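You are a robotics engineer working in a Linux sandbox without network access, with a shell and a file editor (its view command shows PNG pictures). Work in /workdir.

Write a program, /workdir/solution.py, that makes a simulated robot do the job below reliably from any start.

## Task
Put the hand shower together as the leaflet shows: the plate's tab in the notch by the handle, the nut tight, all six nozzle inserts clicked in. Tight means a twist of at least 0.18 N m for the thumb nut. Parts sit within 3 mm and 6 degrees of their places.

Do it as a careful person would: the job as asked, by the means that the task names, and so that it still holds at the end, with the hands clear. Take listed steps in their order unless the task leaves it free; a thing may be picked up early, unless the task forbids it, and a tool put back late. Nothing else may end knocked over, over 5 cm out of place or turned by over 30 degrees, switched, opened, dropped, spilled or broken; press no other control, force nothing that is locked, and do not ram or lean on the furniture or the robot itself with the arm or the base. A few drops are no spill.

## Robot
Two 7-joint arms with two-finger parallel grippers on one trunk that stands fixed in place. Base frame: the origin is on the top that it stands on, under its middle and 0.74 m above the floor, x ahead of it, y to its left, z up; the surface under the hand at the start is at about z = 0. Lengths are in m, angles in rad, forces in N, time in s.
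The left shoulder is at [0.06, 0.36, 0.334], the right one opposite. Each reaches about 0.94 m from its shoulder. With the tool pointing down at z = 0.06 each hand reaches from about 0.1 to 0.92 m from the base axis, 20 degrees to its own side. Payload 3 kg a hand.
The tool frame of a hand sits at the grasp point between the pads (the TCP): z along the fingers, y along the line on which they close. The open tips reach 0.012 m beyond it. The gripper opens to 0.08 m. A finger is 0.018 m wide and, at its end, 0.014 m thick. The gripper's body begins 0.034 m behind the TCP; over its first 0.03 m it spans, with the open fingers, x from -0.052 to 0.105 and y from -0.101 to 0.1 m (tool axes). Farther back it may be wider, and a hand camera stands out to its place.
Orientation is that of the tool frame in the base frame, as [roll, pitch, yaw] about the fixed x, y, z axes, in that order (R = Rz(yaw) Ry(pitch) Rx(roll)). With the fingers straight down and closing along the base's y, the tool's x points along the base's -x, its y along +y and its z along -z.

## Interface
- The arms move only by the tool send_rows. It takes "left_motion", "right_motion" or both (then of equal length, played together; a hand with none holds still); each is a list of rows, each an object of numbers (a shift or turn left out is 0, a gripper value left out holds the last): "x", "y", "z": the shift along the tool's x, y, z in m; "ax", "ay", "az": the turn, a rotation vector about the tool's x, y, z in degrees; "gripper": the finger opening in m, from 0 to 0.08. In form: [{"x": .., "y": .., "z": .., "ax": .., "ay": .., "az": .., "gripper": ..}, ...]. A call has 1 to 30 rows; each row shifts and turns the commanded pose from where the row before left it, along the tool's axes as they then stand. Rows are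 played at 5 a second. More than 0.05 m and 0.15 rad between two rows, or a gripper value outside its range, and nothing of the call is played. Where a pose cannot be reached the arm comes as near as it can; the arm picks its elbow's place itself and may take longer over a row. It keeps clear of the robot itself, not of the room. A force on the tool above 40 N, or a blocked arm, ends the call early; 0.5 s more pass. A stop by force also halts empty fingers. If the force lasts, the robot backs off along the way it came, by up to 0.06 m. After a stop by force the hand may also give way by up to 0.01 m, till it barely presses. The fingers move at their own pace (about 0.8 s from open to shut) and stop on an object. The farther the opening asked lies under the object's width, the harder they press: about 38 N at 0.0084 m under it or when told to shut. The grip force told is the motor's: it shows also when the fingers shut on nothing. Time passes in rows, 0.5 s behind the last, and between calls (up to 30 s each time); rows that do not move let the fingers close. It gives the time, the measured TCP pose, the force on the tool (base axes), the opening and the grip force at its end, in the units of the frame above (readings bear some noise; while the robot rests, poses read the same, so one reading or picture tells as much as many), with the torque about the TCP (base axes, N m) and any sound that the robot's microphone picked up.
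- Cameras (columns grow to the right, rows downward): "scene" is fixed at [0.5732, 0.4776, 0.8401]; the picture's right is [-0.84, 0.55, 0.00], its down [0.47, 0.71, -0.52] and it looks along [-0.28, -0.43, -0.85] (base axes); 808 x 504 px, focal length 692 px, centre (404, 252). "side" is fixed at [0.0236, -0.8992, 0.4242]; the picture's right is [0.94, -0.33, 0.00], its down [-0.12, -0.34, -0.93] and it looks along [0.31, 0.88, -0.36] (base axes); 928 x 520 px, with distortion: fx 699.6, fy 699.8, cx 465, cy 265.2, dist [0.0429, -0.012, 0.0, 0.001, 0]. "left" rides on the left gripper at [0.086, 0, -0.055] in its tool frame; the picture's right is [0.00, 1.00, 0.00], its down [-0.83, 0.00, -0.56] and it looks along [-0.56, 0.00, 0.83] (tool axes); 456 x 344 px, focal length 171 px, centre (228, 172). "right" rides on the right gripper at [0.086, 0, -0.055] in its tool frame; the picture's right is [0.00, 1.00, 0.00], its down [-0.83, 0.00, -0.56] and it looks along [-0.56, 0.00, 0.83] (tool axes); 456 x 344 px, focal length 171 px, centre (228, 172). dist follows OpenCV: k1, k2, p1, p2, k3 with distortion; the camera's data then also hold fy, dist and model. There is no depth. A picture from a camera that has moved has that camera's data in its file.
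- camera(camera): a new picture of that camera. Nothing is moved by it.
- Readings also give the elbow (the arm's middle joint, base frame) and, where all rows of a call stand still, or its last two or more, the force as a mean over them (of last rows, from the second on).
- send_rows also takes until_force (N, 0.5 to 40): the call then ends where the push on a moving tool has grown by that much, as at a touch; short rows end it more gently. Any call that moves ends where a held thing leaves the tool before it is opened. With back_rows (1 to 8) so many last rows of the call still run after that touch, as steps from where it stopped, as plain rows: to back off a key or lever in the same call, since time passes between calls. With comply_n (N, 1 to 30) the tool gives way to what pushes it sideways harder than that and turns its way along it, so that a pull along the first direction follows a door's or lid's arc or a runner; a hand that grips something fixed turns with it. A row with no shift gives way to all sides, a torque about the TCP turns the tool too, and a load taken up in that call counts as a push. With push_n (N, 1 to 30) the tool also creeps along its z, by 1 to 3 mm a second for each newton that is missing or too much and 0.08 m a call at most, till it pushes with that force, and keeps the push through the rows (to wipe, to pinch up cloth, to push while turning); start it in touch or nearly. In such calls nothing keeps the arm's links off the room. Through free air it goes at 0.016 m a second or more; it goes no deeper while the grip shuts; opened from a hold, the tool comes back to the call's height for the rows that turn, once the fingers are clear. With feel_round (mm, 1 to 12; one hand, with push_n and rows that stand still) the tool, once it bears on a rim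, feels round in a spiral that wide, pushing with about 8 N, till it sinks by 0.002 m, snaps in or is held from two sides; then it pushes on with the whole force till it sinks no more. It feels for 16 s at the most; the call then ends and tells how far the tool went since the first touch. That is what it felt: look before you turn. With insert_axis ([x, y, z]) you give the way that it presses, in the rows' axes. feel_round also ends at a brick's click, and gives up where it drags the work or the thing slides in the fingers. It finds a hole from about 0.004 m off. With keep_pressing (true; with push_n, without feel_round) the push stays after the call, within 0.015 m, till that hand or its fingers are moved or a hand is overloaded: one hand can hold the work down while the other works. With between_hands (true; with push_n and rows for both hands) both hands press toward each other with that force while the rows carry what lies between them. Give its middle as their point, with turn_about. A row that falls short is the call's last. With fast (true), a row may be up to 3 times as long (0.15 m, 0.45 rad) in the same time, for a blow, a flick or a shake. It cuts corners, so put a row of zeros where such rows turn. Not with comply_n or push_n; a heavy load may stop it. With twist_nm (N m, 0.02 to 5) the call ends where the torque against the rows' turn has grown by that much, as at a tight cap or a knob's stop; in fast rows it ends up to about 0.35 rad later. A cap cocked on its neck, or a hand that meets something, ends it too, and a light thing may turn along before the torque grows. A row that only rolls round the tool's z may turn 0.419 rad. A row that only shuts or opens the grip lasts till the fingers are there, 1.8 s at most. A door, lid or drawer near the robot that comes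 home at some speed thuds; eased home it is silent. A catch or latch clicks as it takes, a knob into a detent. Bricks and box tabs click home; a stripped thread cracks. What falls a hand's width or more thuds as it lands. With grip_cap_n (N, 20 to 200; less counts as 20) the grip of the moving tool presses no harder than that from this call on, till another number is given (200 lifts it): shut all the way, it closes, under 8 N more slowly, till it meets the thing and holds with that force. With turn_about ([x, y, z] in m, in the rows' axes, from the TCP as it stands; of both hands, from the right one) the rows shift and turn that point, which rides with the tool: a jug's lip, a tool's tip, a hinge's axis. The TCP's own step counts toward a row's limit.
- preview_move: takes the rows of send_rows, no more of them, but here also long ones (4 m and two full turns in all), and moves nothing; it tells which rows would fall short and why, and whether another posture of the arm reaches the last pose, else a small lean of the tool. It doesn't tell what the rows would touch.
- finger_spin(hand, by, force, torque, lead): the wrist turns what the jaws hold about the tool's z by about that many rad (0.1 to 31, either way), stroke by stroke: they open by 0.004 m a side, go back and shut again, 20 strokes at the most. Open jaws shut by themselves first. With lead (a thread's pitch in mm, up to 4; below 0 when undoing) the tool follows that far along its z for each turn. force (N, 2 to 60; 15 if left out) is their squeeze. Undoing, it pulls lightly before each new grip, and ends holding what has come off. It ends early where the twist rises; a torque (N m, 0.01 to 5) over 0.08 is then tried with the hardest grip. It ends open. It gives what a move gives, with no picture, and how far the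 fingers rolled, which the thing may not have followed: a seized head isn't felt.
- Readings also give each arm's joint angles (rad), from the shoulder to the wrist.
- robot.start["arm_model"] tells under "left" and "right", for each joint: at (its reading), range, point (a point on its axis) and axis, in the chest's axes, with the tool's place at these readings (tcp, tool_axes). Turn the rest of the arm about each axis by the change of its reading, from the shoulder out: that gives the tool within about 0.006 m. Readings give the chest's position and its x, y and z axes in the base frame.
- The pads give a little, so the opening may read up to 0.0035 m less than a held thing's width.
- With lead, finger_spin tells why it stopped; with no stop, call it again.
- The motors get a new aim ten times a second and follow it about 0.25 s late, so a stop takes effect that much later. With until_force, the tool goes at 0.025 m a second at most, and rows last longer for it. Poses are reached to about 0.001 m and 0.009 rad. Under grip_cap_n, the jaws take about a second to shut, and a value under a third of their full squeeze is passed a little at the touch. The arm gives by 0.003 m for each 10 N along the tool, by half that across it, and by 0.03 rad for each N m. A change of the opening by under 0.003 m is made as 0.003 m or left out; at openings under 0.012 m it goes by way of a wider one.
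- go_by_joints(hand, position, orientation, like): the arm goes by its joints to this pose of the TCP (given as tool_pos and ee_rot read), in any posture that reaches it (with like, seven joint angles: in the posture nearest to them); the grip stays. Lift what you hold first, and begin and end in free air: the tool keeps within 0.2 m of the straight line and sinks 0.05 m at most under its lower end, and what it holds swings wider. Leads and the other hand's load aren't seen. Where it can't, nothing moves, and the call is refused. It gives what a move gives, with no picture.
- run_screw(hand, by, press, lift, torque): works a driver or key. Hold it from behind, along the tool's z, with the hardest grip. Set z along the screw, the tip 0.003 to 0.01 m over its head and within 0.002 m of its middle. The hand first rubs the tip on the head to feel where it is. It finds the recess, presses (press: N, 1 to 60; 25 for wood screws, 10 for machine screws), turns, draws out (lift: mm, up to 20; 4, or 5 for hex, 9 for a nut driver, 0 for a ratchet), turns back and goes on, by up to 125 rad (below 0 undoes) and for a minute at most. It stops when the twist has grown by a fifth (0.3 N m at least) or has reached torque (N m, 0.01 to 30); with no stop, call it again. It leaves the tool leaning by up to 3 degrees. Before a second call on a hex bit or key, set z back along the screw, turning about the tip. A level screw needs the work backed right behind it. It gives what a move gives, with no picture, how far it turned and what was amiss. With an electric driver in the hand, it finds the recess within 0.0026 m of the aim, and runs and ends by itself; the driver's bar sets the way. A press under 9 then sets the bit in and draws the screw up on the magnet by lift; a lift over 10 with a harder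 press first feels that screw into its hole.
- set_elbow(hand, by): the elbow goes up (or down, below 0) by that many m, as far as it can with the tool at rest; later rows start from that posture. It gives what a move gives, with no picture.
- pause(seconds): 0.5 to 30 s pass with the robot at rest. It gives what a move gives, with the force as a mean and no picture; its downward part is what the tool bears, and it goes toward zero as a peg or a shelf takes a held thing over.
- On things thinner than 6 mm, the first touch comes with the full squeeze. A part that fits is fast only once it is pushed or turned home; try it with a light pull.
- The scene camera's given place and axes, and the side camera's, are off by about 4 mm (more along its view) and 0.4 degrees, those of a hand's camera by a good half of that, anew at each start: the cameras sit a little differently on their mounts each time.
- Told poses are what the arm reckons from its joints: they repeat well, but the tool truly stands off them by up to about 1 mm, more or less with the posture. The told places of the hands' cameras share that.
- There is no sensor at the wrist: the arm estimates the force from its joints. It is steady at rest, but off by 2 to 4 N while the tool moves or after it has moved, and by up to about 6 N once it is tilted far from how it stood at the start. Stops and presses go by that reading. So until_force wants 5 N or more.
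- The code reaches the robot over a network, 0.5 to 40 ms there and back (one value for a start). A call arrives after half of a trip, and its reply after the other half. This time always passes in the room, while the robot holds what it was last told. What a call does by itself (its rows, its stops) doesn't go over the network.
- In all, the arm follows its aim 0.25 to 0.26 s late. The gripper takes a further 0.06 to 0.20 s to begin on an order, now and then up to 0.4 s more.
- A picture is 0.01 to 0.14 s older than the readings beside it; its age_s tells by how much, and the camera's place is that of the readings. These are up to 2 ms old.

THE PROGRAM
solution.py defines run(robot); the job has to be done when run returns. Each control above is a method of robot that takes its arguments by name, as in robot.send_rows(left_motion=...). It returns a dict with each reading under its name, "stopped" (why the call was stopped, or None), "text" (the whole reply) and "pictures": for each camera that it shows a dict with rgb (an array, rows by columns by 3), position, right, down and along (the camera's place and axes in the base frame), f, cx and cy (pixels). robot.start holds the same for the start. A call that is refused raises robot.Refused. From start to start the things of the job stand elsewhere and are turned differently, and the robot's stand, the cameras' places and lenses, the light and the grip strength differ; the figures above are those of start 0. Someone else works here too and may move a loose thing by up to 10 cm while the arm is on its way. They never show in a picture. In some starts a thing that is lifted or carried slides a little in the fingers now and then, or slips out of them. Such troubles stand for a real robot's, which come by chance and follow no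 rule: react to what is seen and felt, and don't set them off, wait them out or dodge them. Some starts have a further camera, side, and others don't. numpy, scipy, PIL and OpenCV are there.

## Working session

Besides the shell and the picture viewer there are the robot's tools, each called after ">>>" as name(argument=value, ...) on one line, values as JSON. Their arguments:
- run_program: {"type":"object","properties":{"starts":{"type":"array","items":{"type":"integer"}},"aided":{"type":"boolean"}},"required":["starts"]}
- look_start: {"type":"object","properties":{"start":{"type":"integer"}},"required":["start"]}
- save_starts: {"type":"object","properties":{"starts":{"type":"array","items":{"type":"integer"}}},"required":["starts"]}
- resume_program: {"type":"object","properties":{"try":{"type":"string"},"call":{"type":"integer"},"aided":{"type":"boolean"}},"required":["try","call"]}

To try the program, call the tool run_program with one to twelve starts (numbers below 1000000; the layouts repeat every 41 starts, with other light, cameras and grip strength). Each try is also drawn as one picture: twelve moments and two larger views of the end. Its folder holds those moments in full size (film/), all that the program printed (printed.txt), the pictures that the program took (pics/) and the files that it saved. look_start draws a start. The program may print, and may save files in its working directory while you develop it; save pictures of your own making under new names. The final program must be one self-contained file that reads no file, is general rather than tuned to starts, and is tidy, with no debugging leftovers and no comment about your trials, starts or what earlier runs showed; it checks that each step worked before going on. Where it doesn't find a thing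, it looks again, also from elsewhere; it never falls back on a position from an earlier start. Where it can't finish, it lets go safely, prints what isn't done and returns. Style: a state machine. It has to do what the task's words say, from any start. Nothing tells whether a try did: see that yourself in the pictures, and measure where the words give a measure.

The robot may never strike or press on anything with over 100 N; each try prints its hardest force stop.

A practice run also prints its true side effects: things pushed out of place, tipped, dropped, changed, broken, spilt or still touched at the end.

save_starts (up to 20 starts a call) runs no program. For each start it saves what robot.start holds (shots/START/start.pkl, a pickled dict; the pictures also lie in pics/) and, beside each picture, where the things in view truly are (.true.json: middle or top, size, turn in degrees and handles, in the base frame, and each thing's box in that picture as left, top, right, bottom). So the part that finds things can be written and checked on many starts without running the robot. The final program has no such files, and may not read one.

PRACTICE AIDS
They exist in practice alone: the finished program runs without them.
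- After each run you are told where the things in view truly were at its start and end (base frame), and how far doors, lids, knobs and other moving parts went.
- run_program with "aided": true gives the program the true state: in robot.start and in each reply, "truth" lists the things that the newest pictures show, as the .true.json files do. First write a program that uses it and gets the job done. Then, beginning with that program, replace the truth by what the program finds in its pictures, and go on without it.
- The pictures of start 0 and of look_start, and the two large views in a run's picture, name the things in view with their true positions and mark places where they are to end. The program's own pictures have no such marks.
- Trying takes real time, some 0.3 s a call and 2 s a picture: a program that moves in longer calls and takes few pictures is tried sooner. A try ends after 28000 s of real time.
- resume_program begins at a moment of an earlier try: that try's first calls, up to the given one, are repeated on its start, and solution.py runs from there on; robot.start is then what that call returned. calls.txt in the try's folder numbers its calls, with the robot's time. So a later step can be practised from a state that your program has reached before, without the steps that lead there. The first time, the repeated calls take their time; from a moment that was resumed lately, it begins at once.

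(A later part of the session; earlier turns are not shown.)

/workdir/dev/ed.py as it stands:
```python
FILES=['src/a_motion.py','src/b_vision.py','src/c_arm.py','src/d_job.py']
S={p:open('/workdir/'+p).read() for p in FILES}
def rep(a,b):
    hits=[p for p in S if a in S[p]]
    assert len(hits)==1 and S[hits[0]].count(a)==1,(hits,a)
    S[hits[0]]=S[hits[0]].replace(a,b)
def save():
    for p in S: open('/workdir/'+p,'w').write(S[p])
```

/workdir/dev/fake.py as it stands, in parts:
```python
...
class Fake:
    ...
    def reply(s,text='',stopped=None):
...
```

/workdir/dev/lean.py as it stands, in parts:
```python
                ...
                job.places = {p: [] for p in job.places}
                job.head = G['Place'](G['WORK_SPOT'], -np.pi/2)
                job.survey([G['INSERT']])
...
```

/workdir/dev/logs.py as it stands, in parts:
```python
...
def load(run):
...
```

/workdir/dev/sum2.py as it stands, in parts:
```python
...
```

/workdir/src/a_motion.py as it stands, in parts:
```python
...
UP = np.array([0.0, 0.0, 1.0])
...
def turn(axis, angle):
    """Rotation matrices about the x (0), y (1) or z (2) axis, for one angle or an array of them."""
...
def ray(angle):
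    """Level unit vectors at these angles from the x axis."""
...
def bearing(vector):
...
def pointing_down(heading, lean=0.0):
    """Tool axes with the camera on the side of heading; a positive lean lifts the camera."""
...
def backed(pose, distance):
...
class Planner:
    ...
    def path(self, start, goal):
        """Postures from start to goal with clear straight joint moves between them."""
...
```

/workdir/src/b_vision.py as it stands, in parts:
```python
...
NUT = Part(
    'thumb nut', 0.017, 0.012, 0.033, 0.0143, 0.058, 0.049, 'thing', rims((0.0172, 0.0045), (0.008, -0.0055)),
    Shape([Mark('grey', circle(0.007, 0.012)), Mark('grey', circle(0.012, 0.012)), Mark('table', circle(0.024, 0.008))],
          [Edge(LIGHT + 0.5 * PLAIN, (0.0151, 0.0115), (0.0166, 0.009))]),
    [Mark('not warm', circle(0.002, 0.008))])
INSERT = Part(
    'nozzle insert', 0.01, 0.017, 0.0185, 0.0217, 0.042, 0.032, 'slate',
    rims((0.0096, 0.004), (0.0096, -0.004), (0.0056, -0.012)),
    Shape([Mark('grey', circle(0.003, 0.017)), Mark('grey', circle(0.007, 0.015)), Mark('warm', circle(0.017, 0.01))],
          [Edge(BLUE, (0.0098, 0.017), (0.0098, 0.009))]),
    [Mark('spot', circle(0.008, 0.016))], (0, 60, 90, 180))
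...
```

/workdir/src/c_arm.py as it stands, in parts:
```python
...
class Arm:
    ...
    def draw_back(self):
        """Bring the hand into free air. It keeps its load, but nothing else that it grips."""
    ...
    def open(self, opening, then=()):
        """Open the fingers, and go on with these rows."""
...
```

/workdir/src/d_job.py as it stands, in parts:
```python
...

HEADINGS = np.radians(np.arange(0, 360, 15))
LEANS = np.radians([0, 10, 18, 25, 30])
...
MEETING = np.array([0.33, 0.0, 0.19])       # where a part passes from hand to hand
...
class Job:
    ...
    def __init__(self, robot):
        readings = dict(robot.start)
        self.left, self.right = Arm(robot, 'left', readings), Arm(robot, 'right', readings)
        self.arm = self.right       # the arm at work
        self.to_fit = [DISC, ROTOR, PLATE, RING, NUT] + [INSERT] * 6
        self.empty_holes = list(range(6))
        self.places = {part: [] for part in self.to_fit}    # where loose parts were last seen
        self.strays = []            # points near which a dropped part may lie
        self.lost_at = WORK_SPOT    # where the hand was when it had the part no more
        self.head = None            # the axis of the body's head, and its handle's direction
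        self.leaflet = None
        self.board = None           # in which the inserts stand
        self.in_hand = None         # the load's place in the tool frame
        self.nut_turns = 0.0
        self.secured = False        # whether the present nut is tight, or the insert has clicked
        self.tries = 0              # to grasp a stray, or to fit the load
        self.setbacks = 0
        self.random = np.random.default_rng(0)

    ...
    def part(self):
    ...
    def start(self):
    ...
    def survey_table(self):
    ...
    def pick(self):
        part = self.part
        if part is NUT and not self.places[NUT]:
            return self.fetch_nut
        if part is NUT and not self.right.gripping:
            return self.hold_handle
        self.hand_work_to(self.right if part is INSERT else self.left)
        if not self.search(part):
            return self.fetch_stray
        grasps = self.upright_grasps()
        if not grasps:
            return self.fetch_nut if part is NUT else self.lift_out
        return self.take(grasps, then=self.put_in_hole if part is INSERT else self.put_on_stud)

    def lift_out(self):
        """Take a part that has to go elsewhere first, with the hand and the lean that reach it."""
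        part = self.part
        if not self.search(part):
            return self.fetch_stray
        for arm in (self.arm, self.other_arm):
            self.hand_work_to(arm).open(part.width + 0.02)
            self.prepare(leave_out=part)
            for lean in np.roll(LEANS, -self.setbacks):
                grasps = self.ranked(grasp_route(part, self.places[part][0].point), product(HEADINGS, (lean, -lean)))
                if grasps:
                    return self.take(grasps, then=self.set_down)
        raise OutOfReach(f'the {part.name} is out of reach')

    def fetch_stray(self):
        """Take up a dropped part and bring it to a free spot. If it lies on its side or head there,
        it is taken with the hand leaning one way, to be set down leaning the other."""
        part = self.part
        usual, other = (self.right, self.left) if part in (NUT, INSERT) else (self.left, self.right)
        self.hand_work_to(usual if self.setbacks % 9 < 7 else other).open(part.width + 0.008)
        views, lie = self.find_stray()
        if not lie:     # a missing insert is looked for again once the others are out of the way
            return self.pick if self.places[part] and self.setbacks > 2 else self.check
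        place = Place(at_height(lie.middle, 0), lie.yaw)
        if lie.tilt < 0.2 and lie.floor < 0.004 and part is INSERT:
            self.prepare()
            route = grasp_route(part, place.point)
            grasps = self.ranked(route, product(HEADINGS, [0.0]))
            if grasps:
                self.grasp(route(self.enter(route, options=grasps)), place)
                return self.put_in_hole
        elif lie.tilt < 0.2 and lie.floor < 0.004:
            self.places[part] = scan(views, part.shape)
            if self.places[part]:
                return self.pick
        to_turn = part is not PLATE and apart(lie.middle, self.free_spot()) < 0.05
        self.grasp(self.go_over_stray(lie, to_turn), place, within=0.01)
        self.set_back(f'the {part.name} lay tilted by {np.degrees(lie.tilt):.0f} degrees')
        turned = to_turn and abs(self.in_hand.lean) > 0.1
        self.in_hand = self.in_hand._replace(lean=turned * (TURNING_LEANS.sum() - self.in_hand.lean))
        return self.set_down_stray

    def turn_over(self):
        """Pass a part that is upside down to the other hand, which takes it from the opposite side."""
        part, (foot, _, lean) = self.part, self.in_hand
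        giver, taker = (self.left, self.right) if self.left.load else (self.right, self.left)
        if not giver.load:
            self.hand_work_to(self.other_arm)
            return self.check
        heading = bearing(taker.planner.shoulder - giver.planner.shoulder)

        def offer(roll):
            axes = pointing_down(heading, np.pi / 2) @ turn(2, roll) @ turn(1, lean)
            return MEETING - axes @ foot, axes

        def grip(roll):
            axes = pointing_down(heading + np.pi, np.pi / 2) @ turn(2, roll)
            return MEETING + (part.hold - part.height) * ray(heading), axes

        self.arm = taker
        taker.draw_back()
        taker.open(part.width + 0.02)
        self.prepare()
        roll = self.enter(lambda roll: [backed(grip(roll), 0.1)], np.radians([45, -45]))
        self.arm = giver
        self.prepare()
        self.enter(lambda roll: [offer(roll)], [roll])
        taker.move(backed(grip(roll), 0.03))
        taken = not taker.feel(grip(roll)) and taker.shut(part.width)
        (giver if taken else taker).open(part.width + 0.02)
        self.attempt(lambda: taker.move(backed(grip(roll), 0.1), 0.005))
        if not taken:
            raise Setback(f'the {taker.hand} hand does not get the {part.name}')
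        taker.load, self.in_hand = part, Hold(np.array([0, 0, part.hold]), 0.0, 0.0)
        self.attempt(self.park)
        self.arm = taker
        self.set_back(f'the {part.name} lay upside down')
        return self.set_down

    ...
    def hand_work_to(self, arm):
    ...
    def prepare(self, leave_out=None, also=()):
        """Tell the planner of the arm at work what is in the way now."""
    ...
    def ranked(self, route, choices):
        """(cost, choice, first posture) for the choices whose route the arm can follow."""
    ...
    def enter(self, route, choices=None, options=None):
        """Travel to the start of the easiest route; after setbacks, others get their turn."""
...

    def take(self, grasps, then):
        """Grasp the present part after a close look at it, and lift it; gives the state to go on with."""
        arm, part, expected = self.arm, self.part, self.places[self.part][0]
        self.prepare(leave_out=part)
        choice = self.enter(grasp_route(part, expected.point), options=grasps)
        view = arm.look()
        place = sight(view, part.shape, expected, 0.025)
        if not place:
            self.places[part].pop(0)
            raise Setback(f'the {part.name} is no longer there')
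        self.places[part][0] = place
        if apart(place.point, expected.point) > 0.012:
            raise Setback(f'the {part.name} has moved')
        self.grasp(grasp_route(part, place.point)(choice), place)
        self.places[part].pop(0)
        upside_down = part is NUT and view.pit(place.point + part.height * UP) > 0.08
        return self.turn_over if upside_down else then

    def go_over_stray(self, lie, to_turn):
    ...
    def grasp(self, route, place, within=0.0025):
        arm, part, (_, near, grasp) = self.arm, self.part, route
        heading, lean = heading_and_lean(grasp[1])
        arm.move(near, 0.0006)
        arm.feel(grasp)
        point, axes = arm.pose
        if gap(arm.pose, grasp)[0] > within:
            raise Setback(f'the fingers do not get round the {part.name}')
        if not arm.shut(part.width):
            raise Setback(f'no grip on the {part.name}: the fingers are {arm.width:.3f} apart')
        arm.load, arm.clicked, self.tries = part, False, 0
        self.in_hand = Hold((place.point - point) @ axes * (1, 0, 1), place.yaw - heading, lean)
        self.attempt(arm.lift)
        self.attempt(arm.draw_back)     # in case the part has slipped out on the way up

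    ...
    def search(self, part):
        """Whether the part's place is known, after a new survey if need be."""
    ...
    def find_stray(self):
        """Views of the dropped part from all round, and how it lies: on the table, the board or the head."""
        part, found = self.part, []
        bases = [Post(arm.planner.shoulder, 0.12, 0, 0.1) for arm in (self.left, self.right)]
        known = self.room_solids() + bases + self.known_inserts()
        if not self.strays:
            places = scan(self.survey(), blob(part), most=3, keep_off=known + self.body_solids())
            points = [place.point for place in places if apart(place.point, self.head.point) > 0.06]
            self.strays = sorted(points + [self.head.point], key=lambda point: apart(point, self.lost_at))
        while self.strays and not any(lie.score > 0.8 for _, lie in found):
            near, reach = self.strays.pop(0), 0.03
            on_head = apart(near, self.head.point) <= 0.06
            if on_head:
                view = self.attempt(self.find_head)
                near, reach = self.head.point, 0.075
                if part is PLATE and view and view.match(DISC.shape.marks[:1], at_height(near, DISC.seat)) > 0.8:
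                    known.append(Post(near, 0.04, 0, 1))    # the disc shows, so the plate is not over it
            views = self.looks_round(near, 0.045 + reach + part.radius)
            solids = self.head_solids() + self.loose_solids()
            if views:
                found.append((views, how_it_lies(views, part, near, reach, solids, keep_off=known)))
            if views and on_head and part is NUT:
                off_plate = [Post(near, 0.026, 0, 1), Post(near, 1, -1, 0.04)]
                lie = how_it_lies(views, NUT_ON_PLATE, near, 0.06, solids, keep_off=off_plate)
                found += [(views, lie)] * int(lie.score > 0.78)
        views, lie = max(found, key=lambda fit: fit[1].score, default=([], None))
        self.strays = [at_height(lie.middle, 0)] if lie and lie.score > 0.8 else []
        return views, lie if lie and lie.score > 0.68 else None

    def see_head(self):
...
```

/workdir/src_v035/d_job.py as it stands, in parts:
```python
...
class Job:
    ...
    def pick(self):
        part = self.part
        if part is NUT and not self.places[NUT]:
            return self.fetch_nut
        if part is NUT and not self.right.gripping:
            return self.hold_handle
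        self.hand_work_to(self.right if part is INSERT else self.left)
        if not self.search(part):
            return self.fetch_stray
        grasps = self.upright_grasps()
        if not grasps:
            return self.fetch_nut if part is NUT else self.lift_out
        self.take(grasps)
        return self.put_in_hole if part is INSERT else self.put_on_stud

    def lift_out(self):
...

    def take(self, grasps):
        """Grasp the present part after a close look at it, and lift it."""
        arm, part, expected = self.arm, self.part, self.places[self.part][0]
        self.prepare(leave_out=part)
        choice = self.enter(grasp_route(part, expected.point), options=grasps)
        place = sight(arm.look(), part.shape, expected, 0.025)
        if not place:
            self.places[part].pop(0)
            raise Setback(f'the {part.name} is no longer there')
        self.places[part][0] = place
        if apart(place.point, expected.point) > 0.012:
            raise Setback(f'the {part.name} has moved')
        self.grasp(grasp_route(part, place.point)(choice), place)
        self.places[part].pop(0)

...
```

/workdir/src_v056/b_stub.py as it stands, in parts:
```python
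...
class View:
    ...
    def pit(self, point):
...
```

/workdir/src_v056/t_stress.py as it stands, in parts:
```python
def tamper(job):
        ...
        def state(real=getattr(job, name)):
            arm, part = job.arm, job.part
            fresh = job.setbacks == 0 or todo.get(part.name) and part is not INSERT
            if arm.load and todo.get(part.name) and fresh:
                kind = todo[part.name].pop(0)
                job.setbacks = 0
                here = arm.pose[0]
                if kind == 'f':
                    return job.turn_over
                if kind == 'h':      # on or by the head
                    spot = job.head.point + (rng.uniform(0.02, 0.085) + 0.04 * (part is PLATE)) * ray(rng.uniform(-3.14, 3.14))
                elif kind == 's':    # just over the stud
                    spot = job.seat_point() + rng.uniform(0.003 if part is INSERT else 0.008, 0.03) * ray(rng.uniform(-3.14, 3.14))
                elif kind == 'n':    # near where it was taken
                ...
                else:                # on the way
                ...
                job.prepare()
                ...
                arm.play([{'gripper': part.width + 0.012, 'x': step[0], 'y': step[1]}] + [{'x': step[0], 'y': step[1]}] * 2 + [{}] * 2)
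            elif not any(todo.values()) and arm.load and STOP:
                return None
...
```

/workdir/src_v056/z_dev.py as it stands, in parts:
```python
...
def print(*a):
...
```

```bash
cd /workdir; cat > dev/hand2.py <<'EOF'
import sys, io, contextlib, pickle; sys.path.insert(0,'/workdir/dev')
import numpy as np
from fake import Fake
np.set_printoptions(precision=2, suppress=True, linewidth=200)
def build(src):
    G={}
    exec(compile(''.join(open(f'/workdir/{src}/{f}.py').read() for f in ('a_motion','b_vision','b_stub','c_arm','d_job')),'sol','exec'),G);return G
f = open('runs/059_start12/x_log.pkl','rb'); L=[]
while True:
    try: L.append(pickle.load(f))
    except EOFError: break
e = L[181]; print(e['q'], e['pose'][0], e['head'])
for src in ('src', 'src_v056'):
    G = build(src); globals().update({k: G[k] for k in 'pointing_down turn MEETING ray backed bearing NUT'.split()})
    print(src, 'lean at look', np.degrees(G['heading_and_lean'](e['pose'][1])))
    for gh in ('right', 'left'):
      for lean in np.radians([0, -10, 10, -20, 20, -30, 30]):
        row = []
        for roll in np.radians([45, -45, 135, -135, 0, 90, -90, 180]):
            r = Fake(G, 12); job = G['Job'](r)
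            with contextlib.redirect_stdout(io.StringIO()):
                job.leaflet = G['Place'](np.array([0.52, -0.29, 0]), -0.07); job.head = G['Place'](*e['head'])
            giver = getattr(job, gh); taker = job.left if gh == 'right' else job.right
            heading = bearing(taker.planner.shoulder - giver.planner.shoulder); foot = np.array([0,0,.0143]); part = NUT
            def offer(roll):
                axes = pointing_down(heading, np.pi / 2) @ turn(2, roll) @ turn(1, lean)
                return MEETING - axes @ foot, axes
            def grip(roll):
                axes = pointing_down(heading + np.pi, np.pi / 2) @ turn(2, roll)
                return MEETING + (part.hold - part.height) * ray(heading), axes
            job.arm = taker; job.prepare(); taker.planner.other_arm = np.empty((0,3)), np.empty(0)
            a = job.ranked(lambda roll: [backed(grip(roll), 0.1)], [roll])
            job.arm = giver; job.prepare(); giver.planner.other_arm = np.empty((0,3)), np.empty(0)
            b = job.ranked(lambda roll: [offer(roll)], [roll])
            row.append(f"{a[0][0]:4.1f}" if a else '  - '); row[-1] += '/' + (f"{b[0][0]:4.1f}" if b else '  - ')
        print('  giver', gh, f'{np.degrees(lean):4.0f}', *row)
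EOF
python3 dev/hand2.py
```

```text
[ 0.83  0.18  0.24  2.66 -0.94  0.25 -1.44] [0.23 0.02 0.09] (array([0.3 , 0.11, 0.  ]), np.float64(-1.5411048396956795))
src lean at look [15.01 12.61]
  giver right    0  1.1/ 1.0  1.0/ 0.9  1.3/ 2.2  4.3/ 0.9  1.0/ 0.9  1.0/ 1.3  1.2/ 0.9  1.6/ 1.1
  giver right  -10  1.1/ 0.9  1.0/ 1.2  1.3/ 2.0  4.3/ 1.0  1.0/ 0.9  1.0/ 1.4  1.2/ 1.1  1.6/ 1.2
  giver right   10  1.1/ 1.0  1.0/ 0.8  1.3/ 1.8  4.3/ 0.9  1.0/ 0.9  1.0/ 1.3  1.2/ 0.8  1.6/ 1.1
  giver right  -20  1.1/ 1.1  1.0/ 1.2  1.3/ 2.0  4.3/ 1.1  1.0/ 0.9  1.0/ 2.7  1.2/ 1.4  1.6/  - 
  giver right   20  1.1/ 1.1  1.0/ 0.8  1.3/ 2.0  4.3/ 1.0  1.0/  -   1.0/ 1.6  1.2/ 0.8  1.6/ 1.1
  giver right  -30  1.1/ 1.3  1.0/ 1.3  1.3/  -   4.3/  -   1.0/ 0.9  1.0/ 2.4  1.2/ 1.8  1.6/  - 
  giver right   30  1.1/  -   1.0/  -   1.3/ 3.0  4.3/ 1.2  1.0/  -   1.0/ 1.7  1.2/ 0.6  1.6/ 1.0
  giver left    0  1.0/ 0.9  1.0/ 1.0  3.1/ 1.2  0.9/ 2.6  0.9/ 0.9  1.5/ 1.0  1.0/ 1.3  1.2/ 1.5
  giver left  -10  1.0/ 1.3  1.0/ 0.9  3.1/ 1.3  0.9/ 2.3  0.9/ 1.1  1.5/ 1.2  1.0/ 1.3  1.2/ 1.5
  giver left   10  1.0/ 0.8  1.0/ 1.0  3.1/ 1.1  0.9/ 3.9  0.9/ 1.1  1.5/ 0.9  1.0/ 1.4  1.2/ 1.6
  giver left  -20  1.0/ 1.2  1.0/ 0.9  3.1/ 1.3  0.9/ 2.5  0.9/ 1.0  1.5/ 1.5  1.0/  -   1.2/  - 
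  giver left   20  1.0/ 1.0  1.0/ 1.1  3.1/ 1.1  0.9/ 4.2  0.9/  -   1.5/ 0.9  1.0/ 1.6  1.2/ 1.4
  giver left  -30  1.0/ 1.3  1.0/ 1.3  3.1/  -   0.9/  -   0.9/ 0.9  1.5/ 3.3  1.0/  -   1.2/  - 
  giver left   30  1.0/  -   1.0/  -   3.1/ 1.7  0.9/ 3.3  0.9/  -   1.5/ 0.8  1.0/ 3.3  1.2/ 1.3
src_v056 lean at look [15.01 12.61]
  giver right    0  1.1/ 1.0  1.0/ 0.9  1.3/ 2.2  4.3/ 0.9  1.0/ 0.9  1.0/ 1.3  1.2/ 0.9  1.6/ 1.1
  giver right  -10  1.1/ 0.9  1.0/ 1.2  1.3/ 2.0  4.3/ 1.0  1.0/ 0.9  1.0/ 1.4  1.2/ 1.1  1.6/ 1.2
  giver right   10  1.1/ 1.0  1.0/ 0.8  1.3/ 1.8  4.3/ 0.9  1.0/ 0.9  1.0/ 1.3  1.2/ 0.8  1.6/ 1.1
  giver right  -20  1.1/ 1.1  1.0/ 1.2  1.3/ 2.0  4.3/ 1.1  1.0/ 0.9  1.0/ 2.7  1.2/ 1.4  1.6/ 1.2
  giver right   20  1.1/ 1.1  1.0/ 0.8  1.3/ 2.0  4.3/ 1.0  1.0/ 0.9  1.0/ 1.6  1.2/ 0.8  1.6/ 1.1
  giver right  -30  1.1/ 1.3  1.0/ 1.3  1.3/  -   4.3/  -   1.0/ 0.9  1.0/ 2.4  1.2/ 1.8  1.6/  - 
  giver right   30  1.1/  -   1.0/  -   1.3/ 3.0  4.3/ 1.2  1.0/  -   1.0/ 1.7  1.2/ 0.6  1.6/ 1.0
  giver left    0  1.0/ 0.9  1.0/ 1.0  3.1/ 1.2  0.9/ 2.6  0.9/ 0.9  1.5/ 1.0  1.0/ 1.3  1.2/ 1.5
  giver left  -10  1.0/ 1.3  1.0/ 0.9  3.1/ 1.3  0.9/ 2.3  0.9/ 1.1  1.5/ 1.2  1.0/ 1.3  1.2/ 1.5
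  giver left   10  1.0/ 0.8  1.0/ 1.0  3.1/ 1.1  0.9/ 3.9  0.9/ 1.1  1.5/ 0.9  1.0/ 1.4  1.2/ 1.6
  giver left  -20  1.0/ 1.2  1.0/ 0.9  3.1/ 1.3  0.9/ 2.5  0.9/ 1.0  1.5/ 1.5  1.0/  -   1.2/ 1.6
  giver left   20  1.0/ 1.0  1.0/ 1.1  3.1/ 1.1  0.9/ 4.2  0.9/ 2.4  1.5/ 0.9  1.0/ 1.6  1.2/ 1.4
  giver left  -30  1.0/ 1.3  1.0/ 1.3  3.1/  -   0.9/  -   0.9/ 0.9  1.5/ 3.3  1.0/  -   1.2/  - 
  giver left   30  1.0/  -   1.0/  -   3.1/ 1.7  0.9/ 3.3  0.9/  -   1.5/ 0.8  1.0/ 3.3  1.2/ 1.3
```

```bash
cd /workdir; cat > /tmp/c.py <<'EOF'
import pickle, numpy as np
f = open('runs/059_start39/x_log.pkl','rb'); last=None
while True:
    try: e = pickle.load(f)
    except EOFError: break
    for t in e['truth'] or []:
        if t['name']=='leaflet':
            c = tuple(np.round(t['centre'],3))
            if c!=last: print(e['n'], e['t'], e['hand'], e['stack'][:3], c, t['yaw']); last=c
EOF
python3 /tmp/c.py; grep -E "####" runs/059_start39/x_dev.txt
```

```text
1 10.4 left ['looks_at', 'survey', 'survey_table'] (np.float64(0.583), np.float64(-0.095), np.float64(0.133)) -80.0
195 1173.4 right ['looks_at', 'survey', 'find_stray'] (np.float64(0.591), np.float64(-0.105), np.float64(0.133)) -80.0
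#### drop w of flow disc at [ 0.213 -0.156  0.122] head [ 0.241 -0.201  0.   ]
#### drop w of rotor at [ 0.291 -0.075  0.133] head [ 0.241 -0.201  0.   ]
#### drop n of rotor at [ 0.235 -0.056  0.148] head [ 0.241 -0.202  0.   ]
#### drop n of face plate at [ 0.379 -0.069  0.104] head [ 0.241 -0.202  0.   ]
#### drop w of spray ring at [ 0.213 -0.002  0.148] head [ 0.24  -0.202  0.   ]
#### drop n of thumb nut at [0.411 0.235 0.119] head [0.302 0.108 0.   ]
#### drop h of thumb nut at [0.313 0.168 0.097] head [0.307 0.111 0.   ]
#### drop n of nozzle insert at [ 0.387 -0.386  0.109] head [0.306 0.112 0.   ]
#### drop n of nozzle insert at [ 0.409 -0.378  0.128] head [0.309 0.112 0.   ]
```

```bash
cd /workdir; awk '/drop n of thumb nut/{f=1} f' runs/059_start39/x_dev.txt | sed -n '1,/look 196/p' | cut -c1-210 | tail -60
```

```text
      look 163 ['looks_at', 'looks_round'] t=969.1
   LIE 160+4 thing reach 0.03 score 0.68 at [255 115  47] tilt 90 yaw 176 | true off [212 199 -41] tilt 0 from head 258
   LIE grasp heading -105 lean 0 off [ 0.  0. -4.] radial 142
      note right send_rows {'until_force': 10} 977.8 [0.2636 0.1449 0.0604] [-1.5, 1.3, -1.4] w 0.0411 ["stopped in row 8 (right hand): the force on the tool changed by as much as was asked; the commanded pose 
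>> fetch_stray: no grip on the thumb nut: the fingers are 0.000 apart
== fetch_stray thumb nut t=981.1 cpu=137 turns=0.00
      look 164 ['looks_at', 'survey'] t=983.8
      look 165 ['looks_at', 'survey'] t=986.0
      look 166 ['looks_at', 'survey'] t=988.4
      look 167 ['looks_at', 'survey'] t=994.0
      look 168 ['looks_at', 'survey'] t=995.5
      look 169 ['find_head', 'attempt'] t=1000.0
      look 170 ['looks_at', 'looks_round'] t=1004.6
      look 171 ['looks_at', 'looks_round'] t=1013.0
      look 172 ['looks_at', 'looks_round'] t=1016.3
      look 173 ['looks_at', 'looks_round'] t=1018.6
   LIE 170+4 thing reach 0.075 score 0.69 at [351  89  46] tilt 90 yaw -26 | true off [116 225 -40] tilt 0 from head 259
   LIE 170+4 thing reach 0.06 score 0.71 at [316 139  49] tilt 30 yaw -42 | true off [151 175 -43] tilt 0 from head 259
      look 174 ['looks_at', 'looks_round'] t=1035.7
      look 175 ['looks_at', 'looks_round'] t=1039.3
      look 176 ['looks_at', 'looks_round'] t=1041.5
      look 177 ['looks_at', 'looks_round'] t=1045.5
   LIE 174+4 thing reach 0.03 score 0.60 at [ 407 -496   31] tilt 90 yaw -69 | true off [ 60 810 -25] tilt 0 from head 259
      look 178 ['looks_at', 'looks_round'] t=1054.9
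      look 179 ['looks_at', 'looks_round'] t=1060.8
      look 180 ['looks_at', 'looks_round'] t=1063.0
      look 181 ['looks_at', 'looks_round'] t=1067.4
   LIE 178+4 thing reach 0.03 score 0.59 at [ 357 -494   31] tilt 90 yaw -83 | true off [110 808 -25] tilt 0 from head 259
   LIE grasp heading -26 lean 0 off [ 0.  0. -4.] radial -27
      note right send_rows {'until_force': 10} 1081.0 [0.3512 0.0887 0.0525] [0.3, 0.9, -1.3] w 0.0411 ["stopped in row 8 (right hand): the force on the tool changed by as much as was asked; the commanded pose 
>> fetch_stray: no grip on the thumb nut: the fingers are 0.000 apart
== fetch_stray thumb nut t=1084.0 cpu=157 turns=0.00
      look 182 ['looks_at', 'survey'] t=1089.1
      look 183 ['looks_at', 'survey'] t=1091.0
      look 184 ['looks_at', 'survey'] t=1094.5
      look 185 ['looks_at', 'survey'] t=1098.5
      close right go_by_joints 8 0.008 [ 0.74  0.53  0.12  1.99 -0.11  0.62 -2.73]
      look 186 ['looks_at', 'looks_round'] t=1104.3
      close right go_by_joints 8 0.002 [ 1.26  0.59 -0.42  1.97  0.38  0.66  1.39]
      look 187 ['looks_at', 'looks_round'] t=1113.9
      close right go_by_joints 8 0.002 [ 0.56  0.57  0.3   1.96 -0.26  0.65 -1.06]
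      look 188 ['looks_at', 'looks_round'] t=1119.6
   LIE 186+3 thing reach 0.03 score 0.70 at [463  96  18] tilt 90 yaw 149 | true off [  4 218 -12] tilt 0 from head 259
      look 189 ['find_head', 'attempt'] t=1124.5
      look 190 ['looks_at', 'looks_round'] t=1126.7
      look 191 ['looks_at', 'looks_round'] t=1129.1
      look 192 ['looks_at', 'looks_round'] t=1137.4
      look 193 ['looks_at', 'looks_round'] t=1141.4
   LIE 190+4 thing reach 0.075 score 0.68 at [341 149  47] tilt 90 yaw 46 | true off [126 165 -41] tilt 0 from head 258
   LIE 190+4 thing reach 0.06 score 0.77 at [314 140  51] tilt 30 yaw -63 | true off [153 174 -45] tilt 0 from head 258
   LIE grasp heading 135 lean -23 off [ -3.  -0. -11.] radial -6
      close right send_rows 8 0.003 [ 1.71  0.96 -0.81  1.9   0.43  0.66  1.55]
      note right send_rows {'until_force': 10} 1164.8 [0.4621 0.0972 0.0299] [-2.3, 0.2, -1.0] w 0.0411 []
      close right send_rows 8 0.003 [ 1.71  0.96 -0.8   1.9   0.43  0.66  1.55]
>> fetch_stray: no grip on the thumb nut: the fingers are 0.000 apart
      close right send_rows 8 0.003 [ 1.71  0.96 -0.8   1.9   0.43  0.66  1.55]
== fetch_stray thumb nut t=1168.1 cpu=175 turns=0.00
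      look 194 ['looks_at', 'survey'] t=1171.4
      look 195 ['looks_at', 'survey'] t=1173.4
      look 196 ['looks_at', 'survey'] t=1179.6
```

```bash
cd /workdir; cat > /tmp/c.py <<'EOF'
import re, glob, numpy as np, collections
R = collections.defaultdict(list)
for f in sorted(glob.glob('runs/0[3-5]*/x_dev.txt')):
    if int(f[5:8]) < 40: continue
    for l in open(f):
        m = re.search(r'LIE \d+\+\d (\w+) reach ([\d.]+) score ([\d.]+) at \[(.*?)\] tilt (\d+).*true off \[(.*?)\] tilt (\d+) from head (\d+)', l)
        if m:
            off = np.linalg.norm(np.array(m[6].split(), float)[:2]); z = float(m[4].split()[2])
            key = m[1] + ('-plate' if m[2] == '0.06' else '')
            R[key, 'true' if off < 8 else 'false'].append(float(m[3]))
bins = [0, .68, .72, .76, .8, .84, 1.01]
print(bins)
for k in sorted(R): print(k, np.histogram(R[k], bins)[0])
EOF
python3 /tmp/c.py
```

```text
[0, 0.68, 0.72, 0.76, 0.8, 0.84, 1.01]
('None-plate', 'false') [2 1 2 0 0 3]
('blue', 'true') [ 0  0  0  1  2 12]
('dark', 'false') [28  6  0  0  0  0]
('dark', 'true') [0 1 4 9 7 8]
('orange', 'false') [0 0 0 1 0 0]
('orange', 'true') [ 0  0  0  1  0 12]
('slate', 'false') [136   0   0   0   0   0]
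('slate', 'true') [  6   8  19   9  21 194]
('thing', 'false') [24 32 28  0  0  0]
('thing', 'true') [ 1  3  0  0  0 15]
('thing-plate', 'false') [ 0  1 18  5  0  0]
('thing-plate', 'true') [0 0 0 0 0 3]
('white', 'false') [ 6  5 10  7  7  4]
('white', 'true') [ 0  1  2  8 11 58]
```

```bash
cd /workdir; grep -E "LIE [0-9]+\+[0-9] thing reach 0.0(3|75) score 0.(6|7)" runs/0[45]*/x_dev.txt | grep -E "true off \[ *-?[0-7] +-?[0-7] " | cut -c1-200; echo; grep -E "LIE [0-9]+\+[0-9] white" runs/0[45]*/x_dev.txt | grep -vE "true off \[ *-?[0-9] +-?[0-9] " | cut -c6-170 | awk '$8>0.68' | head -30
```

```text
runs/059_start22/x_dev.txt:   LIE 104+4 thing reach 0.075 score 0.68 at [313 162  47] tilt 90 yaw 78 | true off [-3 -4 -1] tilt 0 from head 49
runs/059_start27/x_dev.txt:   LIE 112+4 thing reach 0.075 score 0.71 at [373 249   5] tilt 0 yaw -19 | true off [ 0 -1  1] tilt 0 from head 71
runs/059_start35/x_dev.txt:   LIE 114+4 thing reach 0.03 score 0.66 at [245 121  47] tilt 90 yaw -198 | true off [ 4 -5 -1] tilt 0 from head 47
runs/059_start35/x_dev.txt:   LIE 119+4 thing reach 0.075 score 0.68 at [245 121  47] tilt 90 yaw 170 | true off [ 4 -5 -1] tilt 0 from head 47

040_start14/x_dev.txt:   LIE 59+2 white reach 0.03 score 0.85 at [ 208 -192   61] tilt 69 yaw -130 | true off [ -2 -13 -15] tilt 23 from head 42
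040_start14/x_dev.txt:   LIE 71+4 white reach 0.075 score 0.79 at [ 218 -208   52] tilt 52 yaw 162 | true off [-12   3  -6] tilt 23 from head 53
040_start14/x_dev.txt:   LIE 117+3 white reach 0.03 score 0.69 at [ 264 -233   60] tilt 36 yaw 121 | true off [-19  22 -18] tilt 2 from head 3
040_start14/x_dev.txt:   LIE 148+2 white reach 0.03 score 0.82 at [ 215 -236   52] tilt 60 yaw -94 | true off [ -3  16 -10] tilt 8 from head 40
040_start22/x_dev.txt:   LIE 38+4 white reach 0.03 score 0.76 at [168 -81  44] tilt 47 yaw 169 | true off [17 -4 -1] tilt 8 from head 36
040_start22/x_dev.txt:   LIE 79+4 white reach 0.03 score 0.73 at [159 -77  45] tilt 48 yaw 157 | true off [21 -1  0] tilt 23 from head 44
040_start22/x_dev.txt:   LIE 83+4 white reach 0.03 score 0.72 at [167 -62  49] tilt 56 yaw 130 | true off [ 13 -16  -4] tilt 23 from head 44
040_start22/x_dev.txt:   LIE 87+4 white reach 0.03 score 0.71 at [170 -63  50] tilt 58 yaw 126 | true off [ 10 -15  -5] tilt 23 from head 44
040_start22/x_dev.txt:   LIE 110+4 white reach 0.03 score 0.71 at [ 140 -133   47] tilt 50 yaw -139 | true off [ 8 19 -4] tilt 23 from head 319
040_start22/x_dev.txt:   LIE 114+4 white reach 0.03 score 0.72 at [ 139 -100   46] tilt 49 yaw 148 | true off [  9 -14  -3] tilt 23 from head 319
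040_start22/x_dev.txt:   LIE 126+4 white reach 0.03 score 0.75 at [ 135 -112   49] tilt 55 yaw 175 | true off [13 -1 -6] tilt 23 from head 327
040_start22/x_dev.txt:   LIE 167+4 white reach 0.075 score 0.70 at [ 195 -118   41] tilt 0 yaw 95 | true off [ 193 -244  -11] tilt 4 from head 311
040_start22/x_dev.txt:   LIE 183+4 white reach 0.03 score 0.75 at [ 369 -360   44] tilt 46 yaw 184 | true off [ 19  -2 -14] tilt 4 from head 313
040_start22/x_dev.txt:   LIE 187+4 white reach 0.03 score 0.73 at [ 401 -366   47] tilt 52 yaw -32 | true off [-13   4 -17] tilt 4 from head 313
040_start22/x_dev.txt:   LIE 191+4 white reach 0.03 score 0.75 at [ 383 -345   39] tilt 38 yaw 107 | true off [  5 -17  -9] tilt 4 from head 313
040_start22/x_dev.txt:   LIE 199+4 white reach 0.03 score 0.74 at [ 394 -371   46] tilt 51 yaw -106 | true off [  6  15 -17] tilt 4 from head 316
040_start5/x_dev.txt:   LIE 41+3 white reach 0.075 score 0.77 at [ 207 -243   56] tilt 52 yaw -126 | true off [10 13  1] tilt 23 from head 15
040_start5/x_dev.txt:   LIE 59+3 white reach 0.075 score 0.83 at [ 199 -227   48] tilt 54 yaw 178 | true off [-10   0  -2] tilt 23 from head 43
040_start5/x_dev.txt:   LIE 71+3 white reach 0.075 score 0.81 at [ 199 -228   49] tilt 56 yaw 177 | true off [-10   0  -3] tilt 23 from head 43
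041_start31/x_dev.txt:   LIE 67+2 white reach 0.03 score 0.93 at [ 130 -215   39] tilt 20 yaw -147 | true off [ -3 -10 -13] tilt 21 from head 96
043_start5/x_dev.txt:   LIE 55+3 white reach 0.03 score 0.69 at [ 225 -236   46] tilt 22 yaw 84 | true off [-15   8   9] tilt 23 from head 21
043_start5/x_dev.txt:   LIE 76+3 white reach 0.075 score 0.81 at [ 229 -239   41] tilt 0 yaw -1 | true off [149 425 -31] tilt 0 from head 449
043_start5/x_dev.txt:   LIE 80+3 white reach 0.075 score 0.80 at [ 229 -238   41] tilt 0 yaw 36 | true off [149 424 -31] tilt 0 from head 449
043_start5/x_dev.txt:   LIE 84+3 white reach 0.075 score 0.81 at [ 229 -238   41] tilt 0 yaw 77 | true off [149 424 -31] tilt 0 from head 449
043_start5/x_dev.txt:   LIE 88+3 white reach 0.075 score 0.78 at [ 230 -239   43] tilt 3 yaw 33 | true off [148 425 -33] tilt 0 from head 448
043_start5/x_dev.txt:   LIE 96+3 white reach 0.075 score 0.80 at [ 232 -239   44] tilt 3 yaw 32 | true off [146 425 -34] tilt 0 from head 448
043_start5/x_dev.txt:   LIE 100+2 white reach 0.075 score 0.79 at [ 235 -239   42] tilt 3 yaw 58 | true off [143 425 -32] tilt 0 from head 449
043_start5/x_dev.txt:   LIE 107+2 white reach 0.075 score 0.79 at [ 233 -238   41] tilt 3 yaw 34 | true off [145 424 -31] tilt 0 from head 448
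```

```bash
cd /workdir; cat > /tmp/e.py <<'EOF'
import sys; sys.path.insert(0,'dev')
from ed import *
rep("""        self.tries = 0              # to grasp a stray, or to fit the load
""", """        self.tries = 0              # to grasp a stray, or to fit the load
        self.vain_searches = 0      # for a stray, since the last grasp
""")
rep("""        self.hand_work_to(usual if self.setbacks % 9 < 7 else other).open(part.width + 0.008)
""", """        self.hand_work_to(other if self.vain_searches % 2 or self.setbacks % 9 > 6 else usual).open(part.width + 0.008)
""")
rep("""            return self.pick if self.places[part] and self.setbacks > 2 else self.check
""", """            self.vain_searches += 1
            return self.pick if self.places[part] and self.vain_searches > 2 else self.check
""")
rep("""        arm.load, arm.clicked, self.tries = part, False, 0
""", """        arm.load, arm.clicked, self.tries, self.vain_searches = part, False, 0, 0
""")
rep("""        return views, lie if lie and lie.score > 0.68 else None
""", """        enough = 0.78 if part is NUT and self.vain_searches < 2 else 0.68   # much else is as grey as the nut
        return views, lie if lie and lie.score > enough else None
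""")
rep("""        self.arm = taker
        taker.draw_back()
        taker.open(part.width + 0.02)
        self.prepare()
        roll = self.enter(lambda roll: [backed(grip(roll), 0.1)], np.radians([45, -45]))
""", """        self.arm = giver
        self.prepare()
        offers = self.ranked(lambda roll: [offer(roll)], np.radians([45, -45, 135, -135]))
        self.arm = taker
        taker.draw_back()
        taker.open(part.width + 0.02)
        self.prepare()
        roll = self.enter(lambda roll: [backed(grip(roll), 0.1)], [roll for _, roll, _ in offers])
""")
save()
EOF
python3 /tmp/e.py; awk 'length>120{print FILENAME": "FNR}' src/[abcd]_*.py
cat > dev/hand.py <<'EOF'
import sys, io, contextlib; sys.path.insert(0,'/workdir/dev')
import numpy as np
from itertools import product
from fake import Fake
def build(src):
    G={}
    exec(compile(''.join(open(f'/workdir/{src}/{f}.py').read() for f in ('a_motion','b_vision','b_stub','c_arm','d_job')),'sol','exec'),G);return G
G = build(sys.argv[1])
res = {}
for n in range(0, 41, 2):
  for hand, lean in product(('left', 'right'), (0, 0.52, -0.52)):
    r = Fake(G, n); job = G['Job'](r)
    with contextlib.redirect_stdout(io.StringIO()):
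        job.start(); job.survey_table()
        job.to_fit = job.to_fit[4:]
        job.places = {p: [] for p in job.places}
        job.head = G['Place'](G['WORK_SPOT'], -np.pi/2)
        arm = job.hand_work_to(getattr(job, hand))
        job.prepare()
        job.enter(lambda h: [(np.array([0.27, 0.03, 0.09]), G['pointing_down'](h))], G['HEADINGS'])
        r.w[hand] = 0.033; arm.readings.update(r.reply()); arm.load = G['NUT']; arm.gripping = True
        job.in_hand = G['Hold'](np.array([0,0,0.0143]), 0., lean)
        try:
            job.turn_over(); o = 'ok'
        except G['Setback'] as e:
            o = str(e)
    res.setdefault((hand, lean, o[-18:]), []).append(n)
print(sys.argv[1]); [print('  ', k, len(v), v[:4]) for k, v in res.items()]
EOF
(OMP_NUM_THREADS=1 python3 dev/hand.py src > /tmp/a.txt & OMP_NUM_THREADS=1 python3 dev/hand.py src_v056 > /tmp/b.txt; wait); cat /tmp/a.txt /tmp/b.txt
```

```text
src/b_stub.py: 9
src/b_stub.py: 24
src/b_stub.py: 27
src
   ('left', 0, ' get the thumb nut') 21 [0, 2, 4, 6]
   ('left', 0.52, ' get the thumb nut') 21 [0, 2, 4, 6]
   ('left', -0.52, ' get the thumb nut') 21 [0, 2, 4, 6]
   ('right', 0, ' get the thumb nut') 21 [0, 2, 4, 6]
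   ('right', 0.52, 'finds no way there') 21 [0, 2, 4, 6]
   ('right', -0.52, ' get the thumb nut') 21 [0, 2, 4, 6]
src_v056
   ('left', 0, ' get the thumb nut') 21 [0, 2, 4, 6]
   ('left', 0.52, 'finds no way there') 21 [0, 2, 4, 6]
   ('left', -0.52, ' get the thumb nut') 21 [0, 2, 4, 6]
   ('right', 0, ' get the thumb nut') 21 [0, 2, 4, 6]
   ('right', 0.52, 'finds no way there') 21 [0, 2, 4, 6]
   ('right', -0.52, ' get the thumb nut') 21 [0, 2, 4, 6]
```

```bash
cd /workdir; cat > /tmp/e.py <<'EOF'
import sys; sys.path.insert(0,'dev')
from ed import *
rep("""        self.arm = giver
        self.prepare()
        offers = self.ranked(lambda roll: [offer(roll)], np.radians([45, -45, 135, -135]))
        self.arm = taker
""", """        self.arm = taker
""")
rep("[roll for _, roll, _ in offers])", "np.radians([45, -45]))")
rep("""        return self.take(grasps, then=self.put_in_hole if part is INSERT else self.put_on_stud)
""", """        view, place = self.take(grasps)
        if part is NUT and view.pit(place.point + part.height * UP) > 0.08:
            return self.turn_over
        return self.put_in_hole if part is INSERT else self.put_on_stud
""")
rep("""                    return self.take(grasps, then=self.set_down)
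""", """                    self.take(grasps)
                    return self.set_down
""")
rep('''    def take(self, grasps, then):
        """Grasp the present part after a close look at it, and lift it; gives the state to go on with."""
''', '''    def take(self, grasps):
        """Grasp the present part after a close look at it, and lift it; gives that view and the part's place."""
''')
rep("""        upside_down = part is NUT and view.pit(place.point + part.height * UP) > 0.08
        return self.turn_over if upside_down else then
""", """        return view, place
""")
rep('''        """Pass a part that is upside down to the other hand, which takes it from the opposite side."""
        part, (foot, _, lean) = self.part, self.in_hand
        giver, taker = (self.left, self.right) if self.left.load else (self.right, self.left)
''', '''        """Pass a part that is upside down to the right hand, which takes it from the opposite side."""
        part, giver, taker = self.part, self.left, self.right
''')
rep("""            axes = pointing_down(heading, np.pi / 2) @ turn(2, roll) @ turn(1, lean)
            return MEETING - axes @ foot, axes
""", """            axes = pointing_down(heading, np.pi / 2) @ turn(2, roll)
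            return MEETING - axes @ self.in_hand.point, axes
""")
save()
EOF
python3 /tmp/e.py; sed -n '/def turn_over/,/def set_down(/p' src/d_job.py; grep -n "pit" src/b_stub.py
cat > src/t_plan.py <<'EOF'


PLAN, SEED, STOP = {'thumb nut': 'fnhn'}, 5, True
EOF
sed -i 's/elif not any(todo.values()) and arm.load and STOP:/elif not any(todo.values()) and arm.load and STOP and part is INSERT:/' src/t_stress.py
bash dev/mk.sh dev "t_plan.py t_stress.py"; bash dev/fk.sh 0 5
```

```text
    def turn_over(self):
        """Pass a part that is upside down to the right hand, which takes it from the opposite side."""
        part, giver, taker = self.part, self.left, self.right
        if not giver.load:
            self.hand_work_to(self.other_arm)
            return self.check
        heading = bearing(taker.planner.shoulder - giver.planner.shoulder)

        def offer(roll):
            axes = pointing_down(heading, np.pi / 2) @ turn(2, roll)
            return MEETING - axes @ self.in_hand.point, axes

        def grip(roll):
            axes = pointing_down(heading + np.pi, np.pi / 2) @ turn(2, roll)
            return MEETING + (part.hold - part.height) * ray(heading), axes

        self.arm = taker
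        taker.draw_back()
        taker.open(part.width + 0.02)
        self.prepare()
        roll = self.enter(lambda roll: [backed(grip(roll), 0.1)], np.radians([45, -45]))
        self.arm = giver
        self.prepare()
        self.enter(lambda roll: [offer(roll)], [roll])
        taker.move(backed(grip(roll), 0.03))
        taken = not taker.feel(grip(roll)) and taker.shut(part.width)
        (giver if taken else taker).open(part.width + 0.02)
        self.attempt(lambda: taker.move(backed(grip(roll), 0.1), 0.005))
        if not taken:
            raise Setback(f'the {taker.hand} hand does not get the {part.name}')
        taker.load, self.in_hand = part, Hold(np.array([0, 0, part.hold]), 0.0, 0.0)
        self.attempt(self.park)
        self.arm = taker
        self.set_back(f'the {part.name} lay upside down')
        return self.set_down

    def set_down(self):
6:    def pit(self, point):
0 2 4 1 3 5 
```

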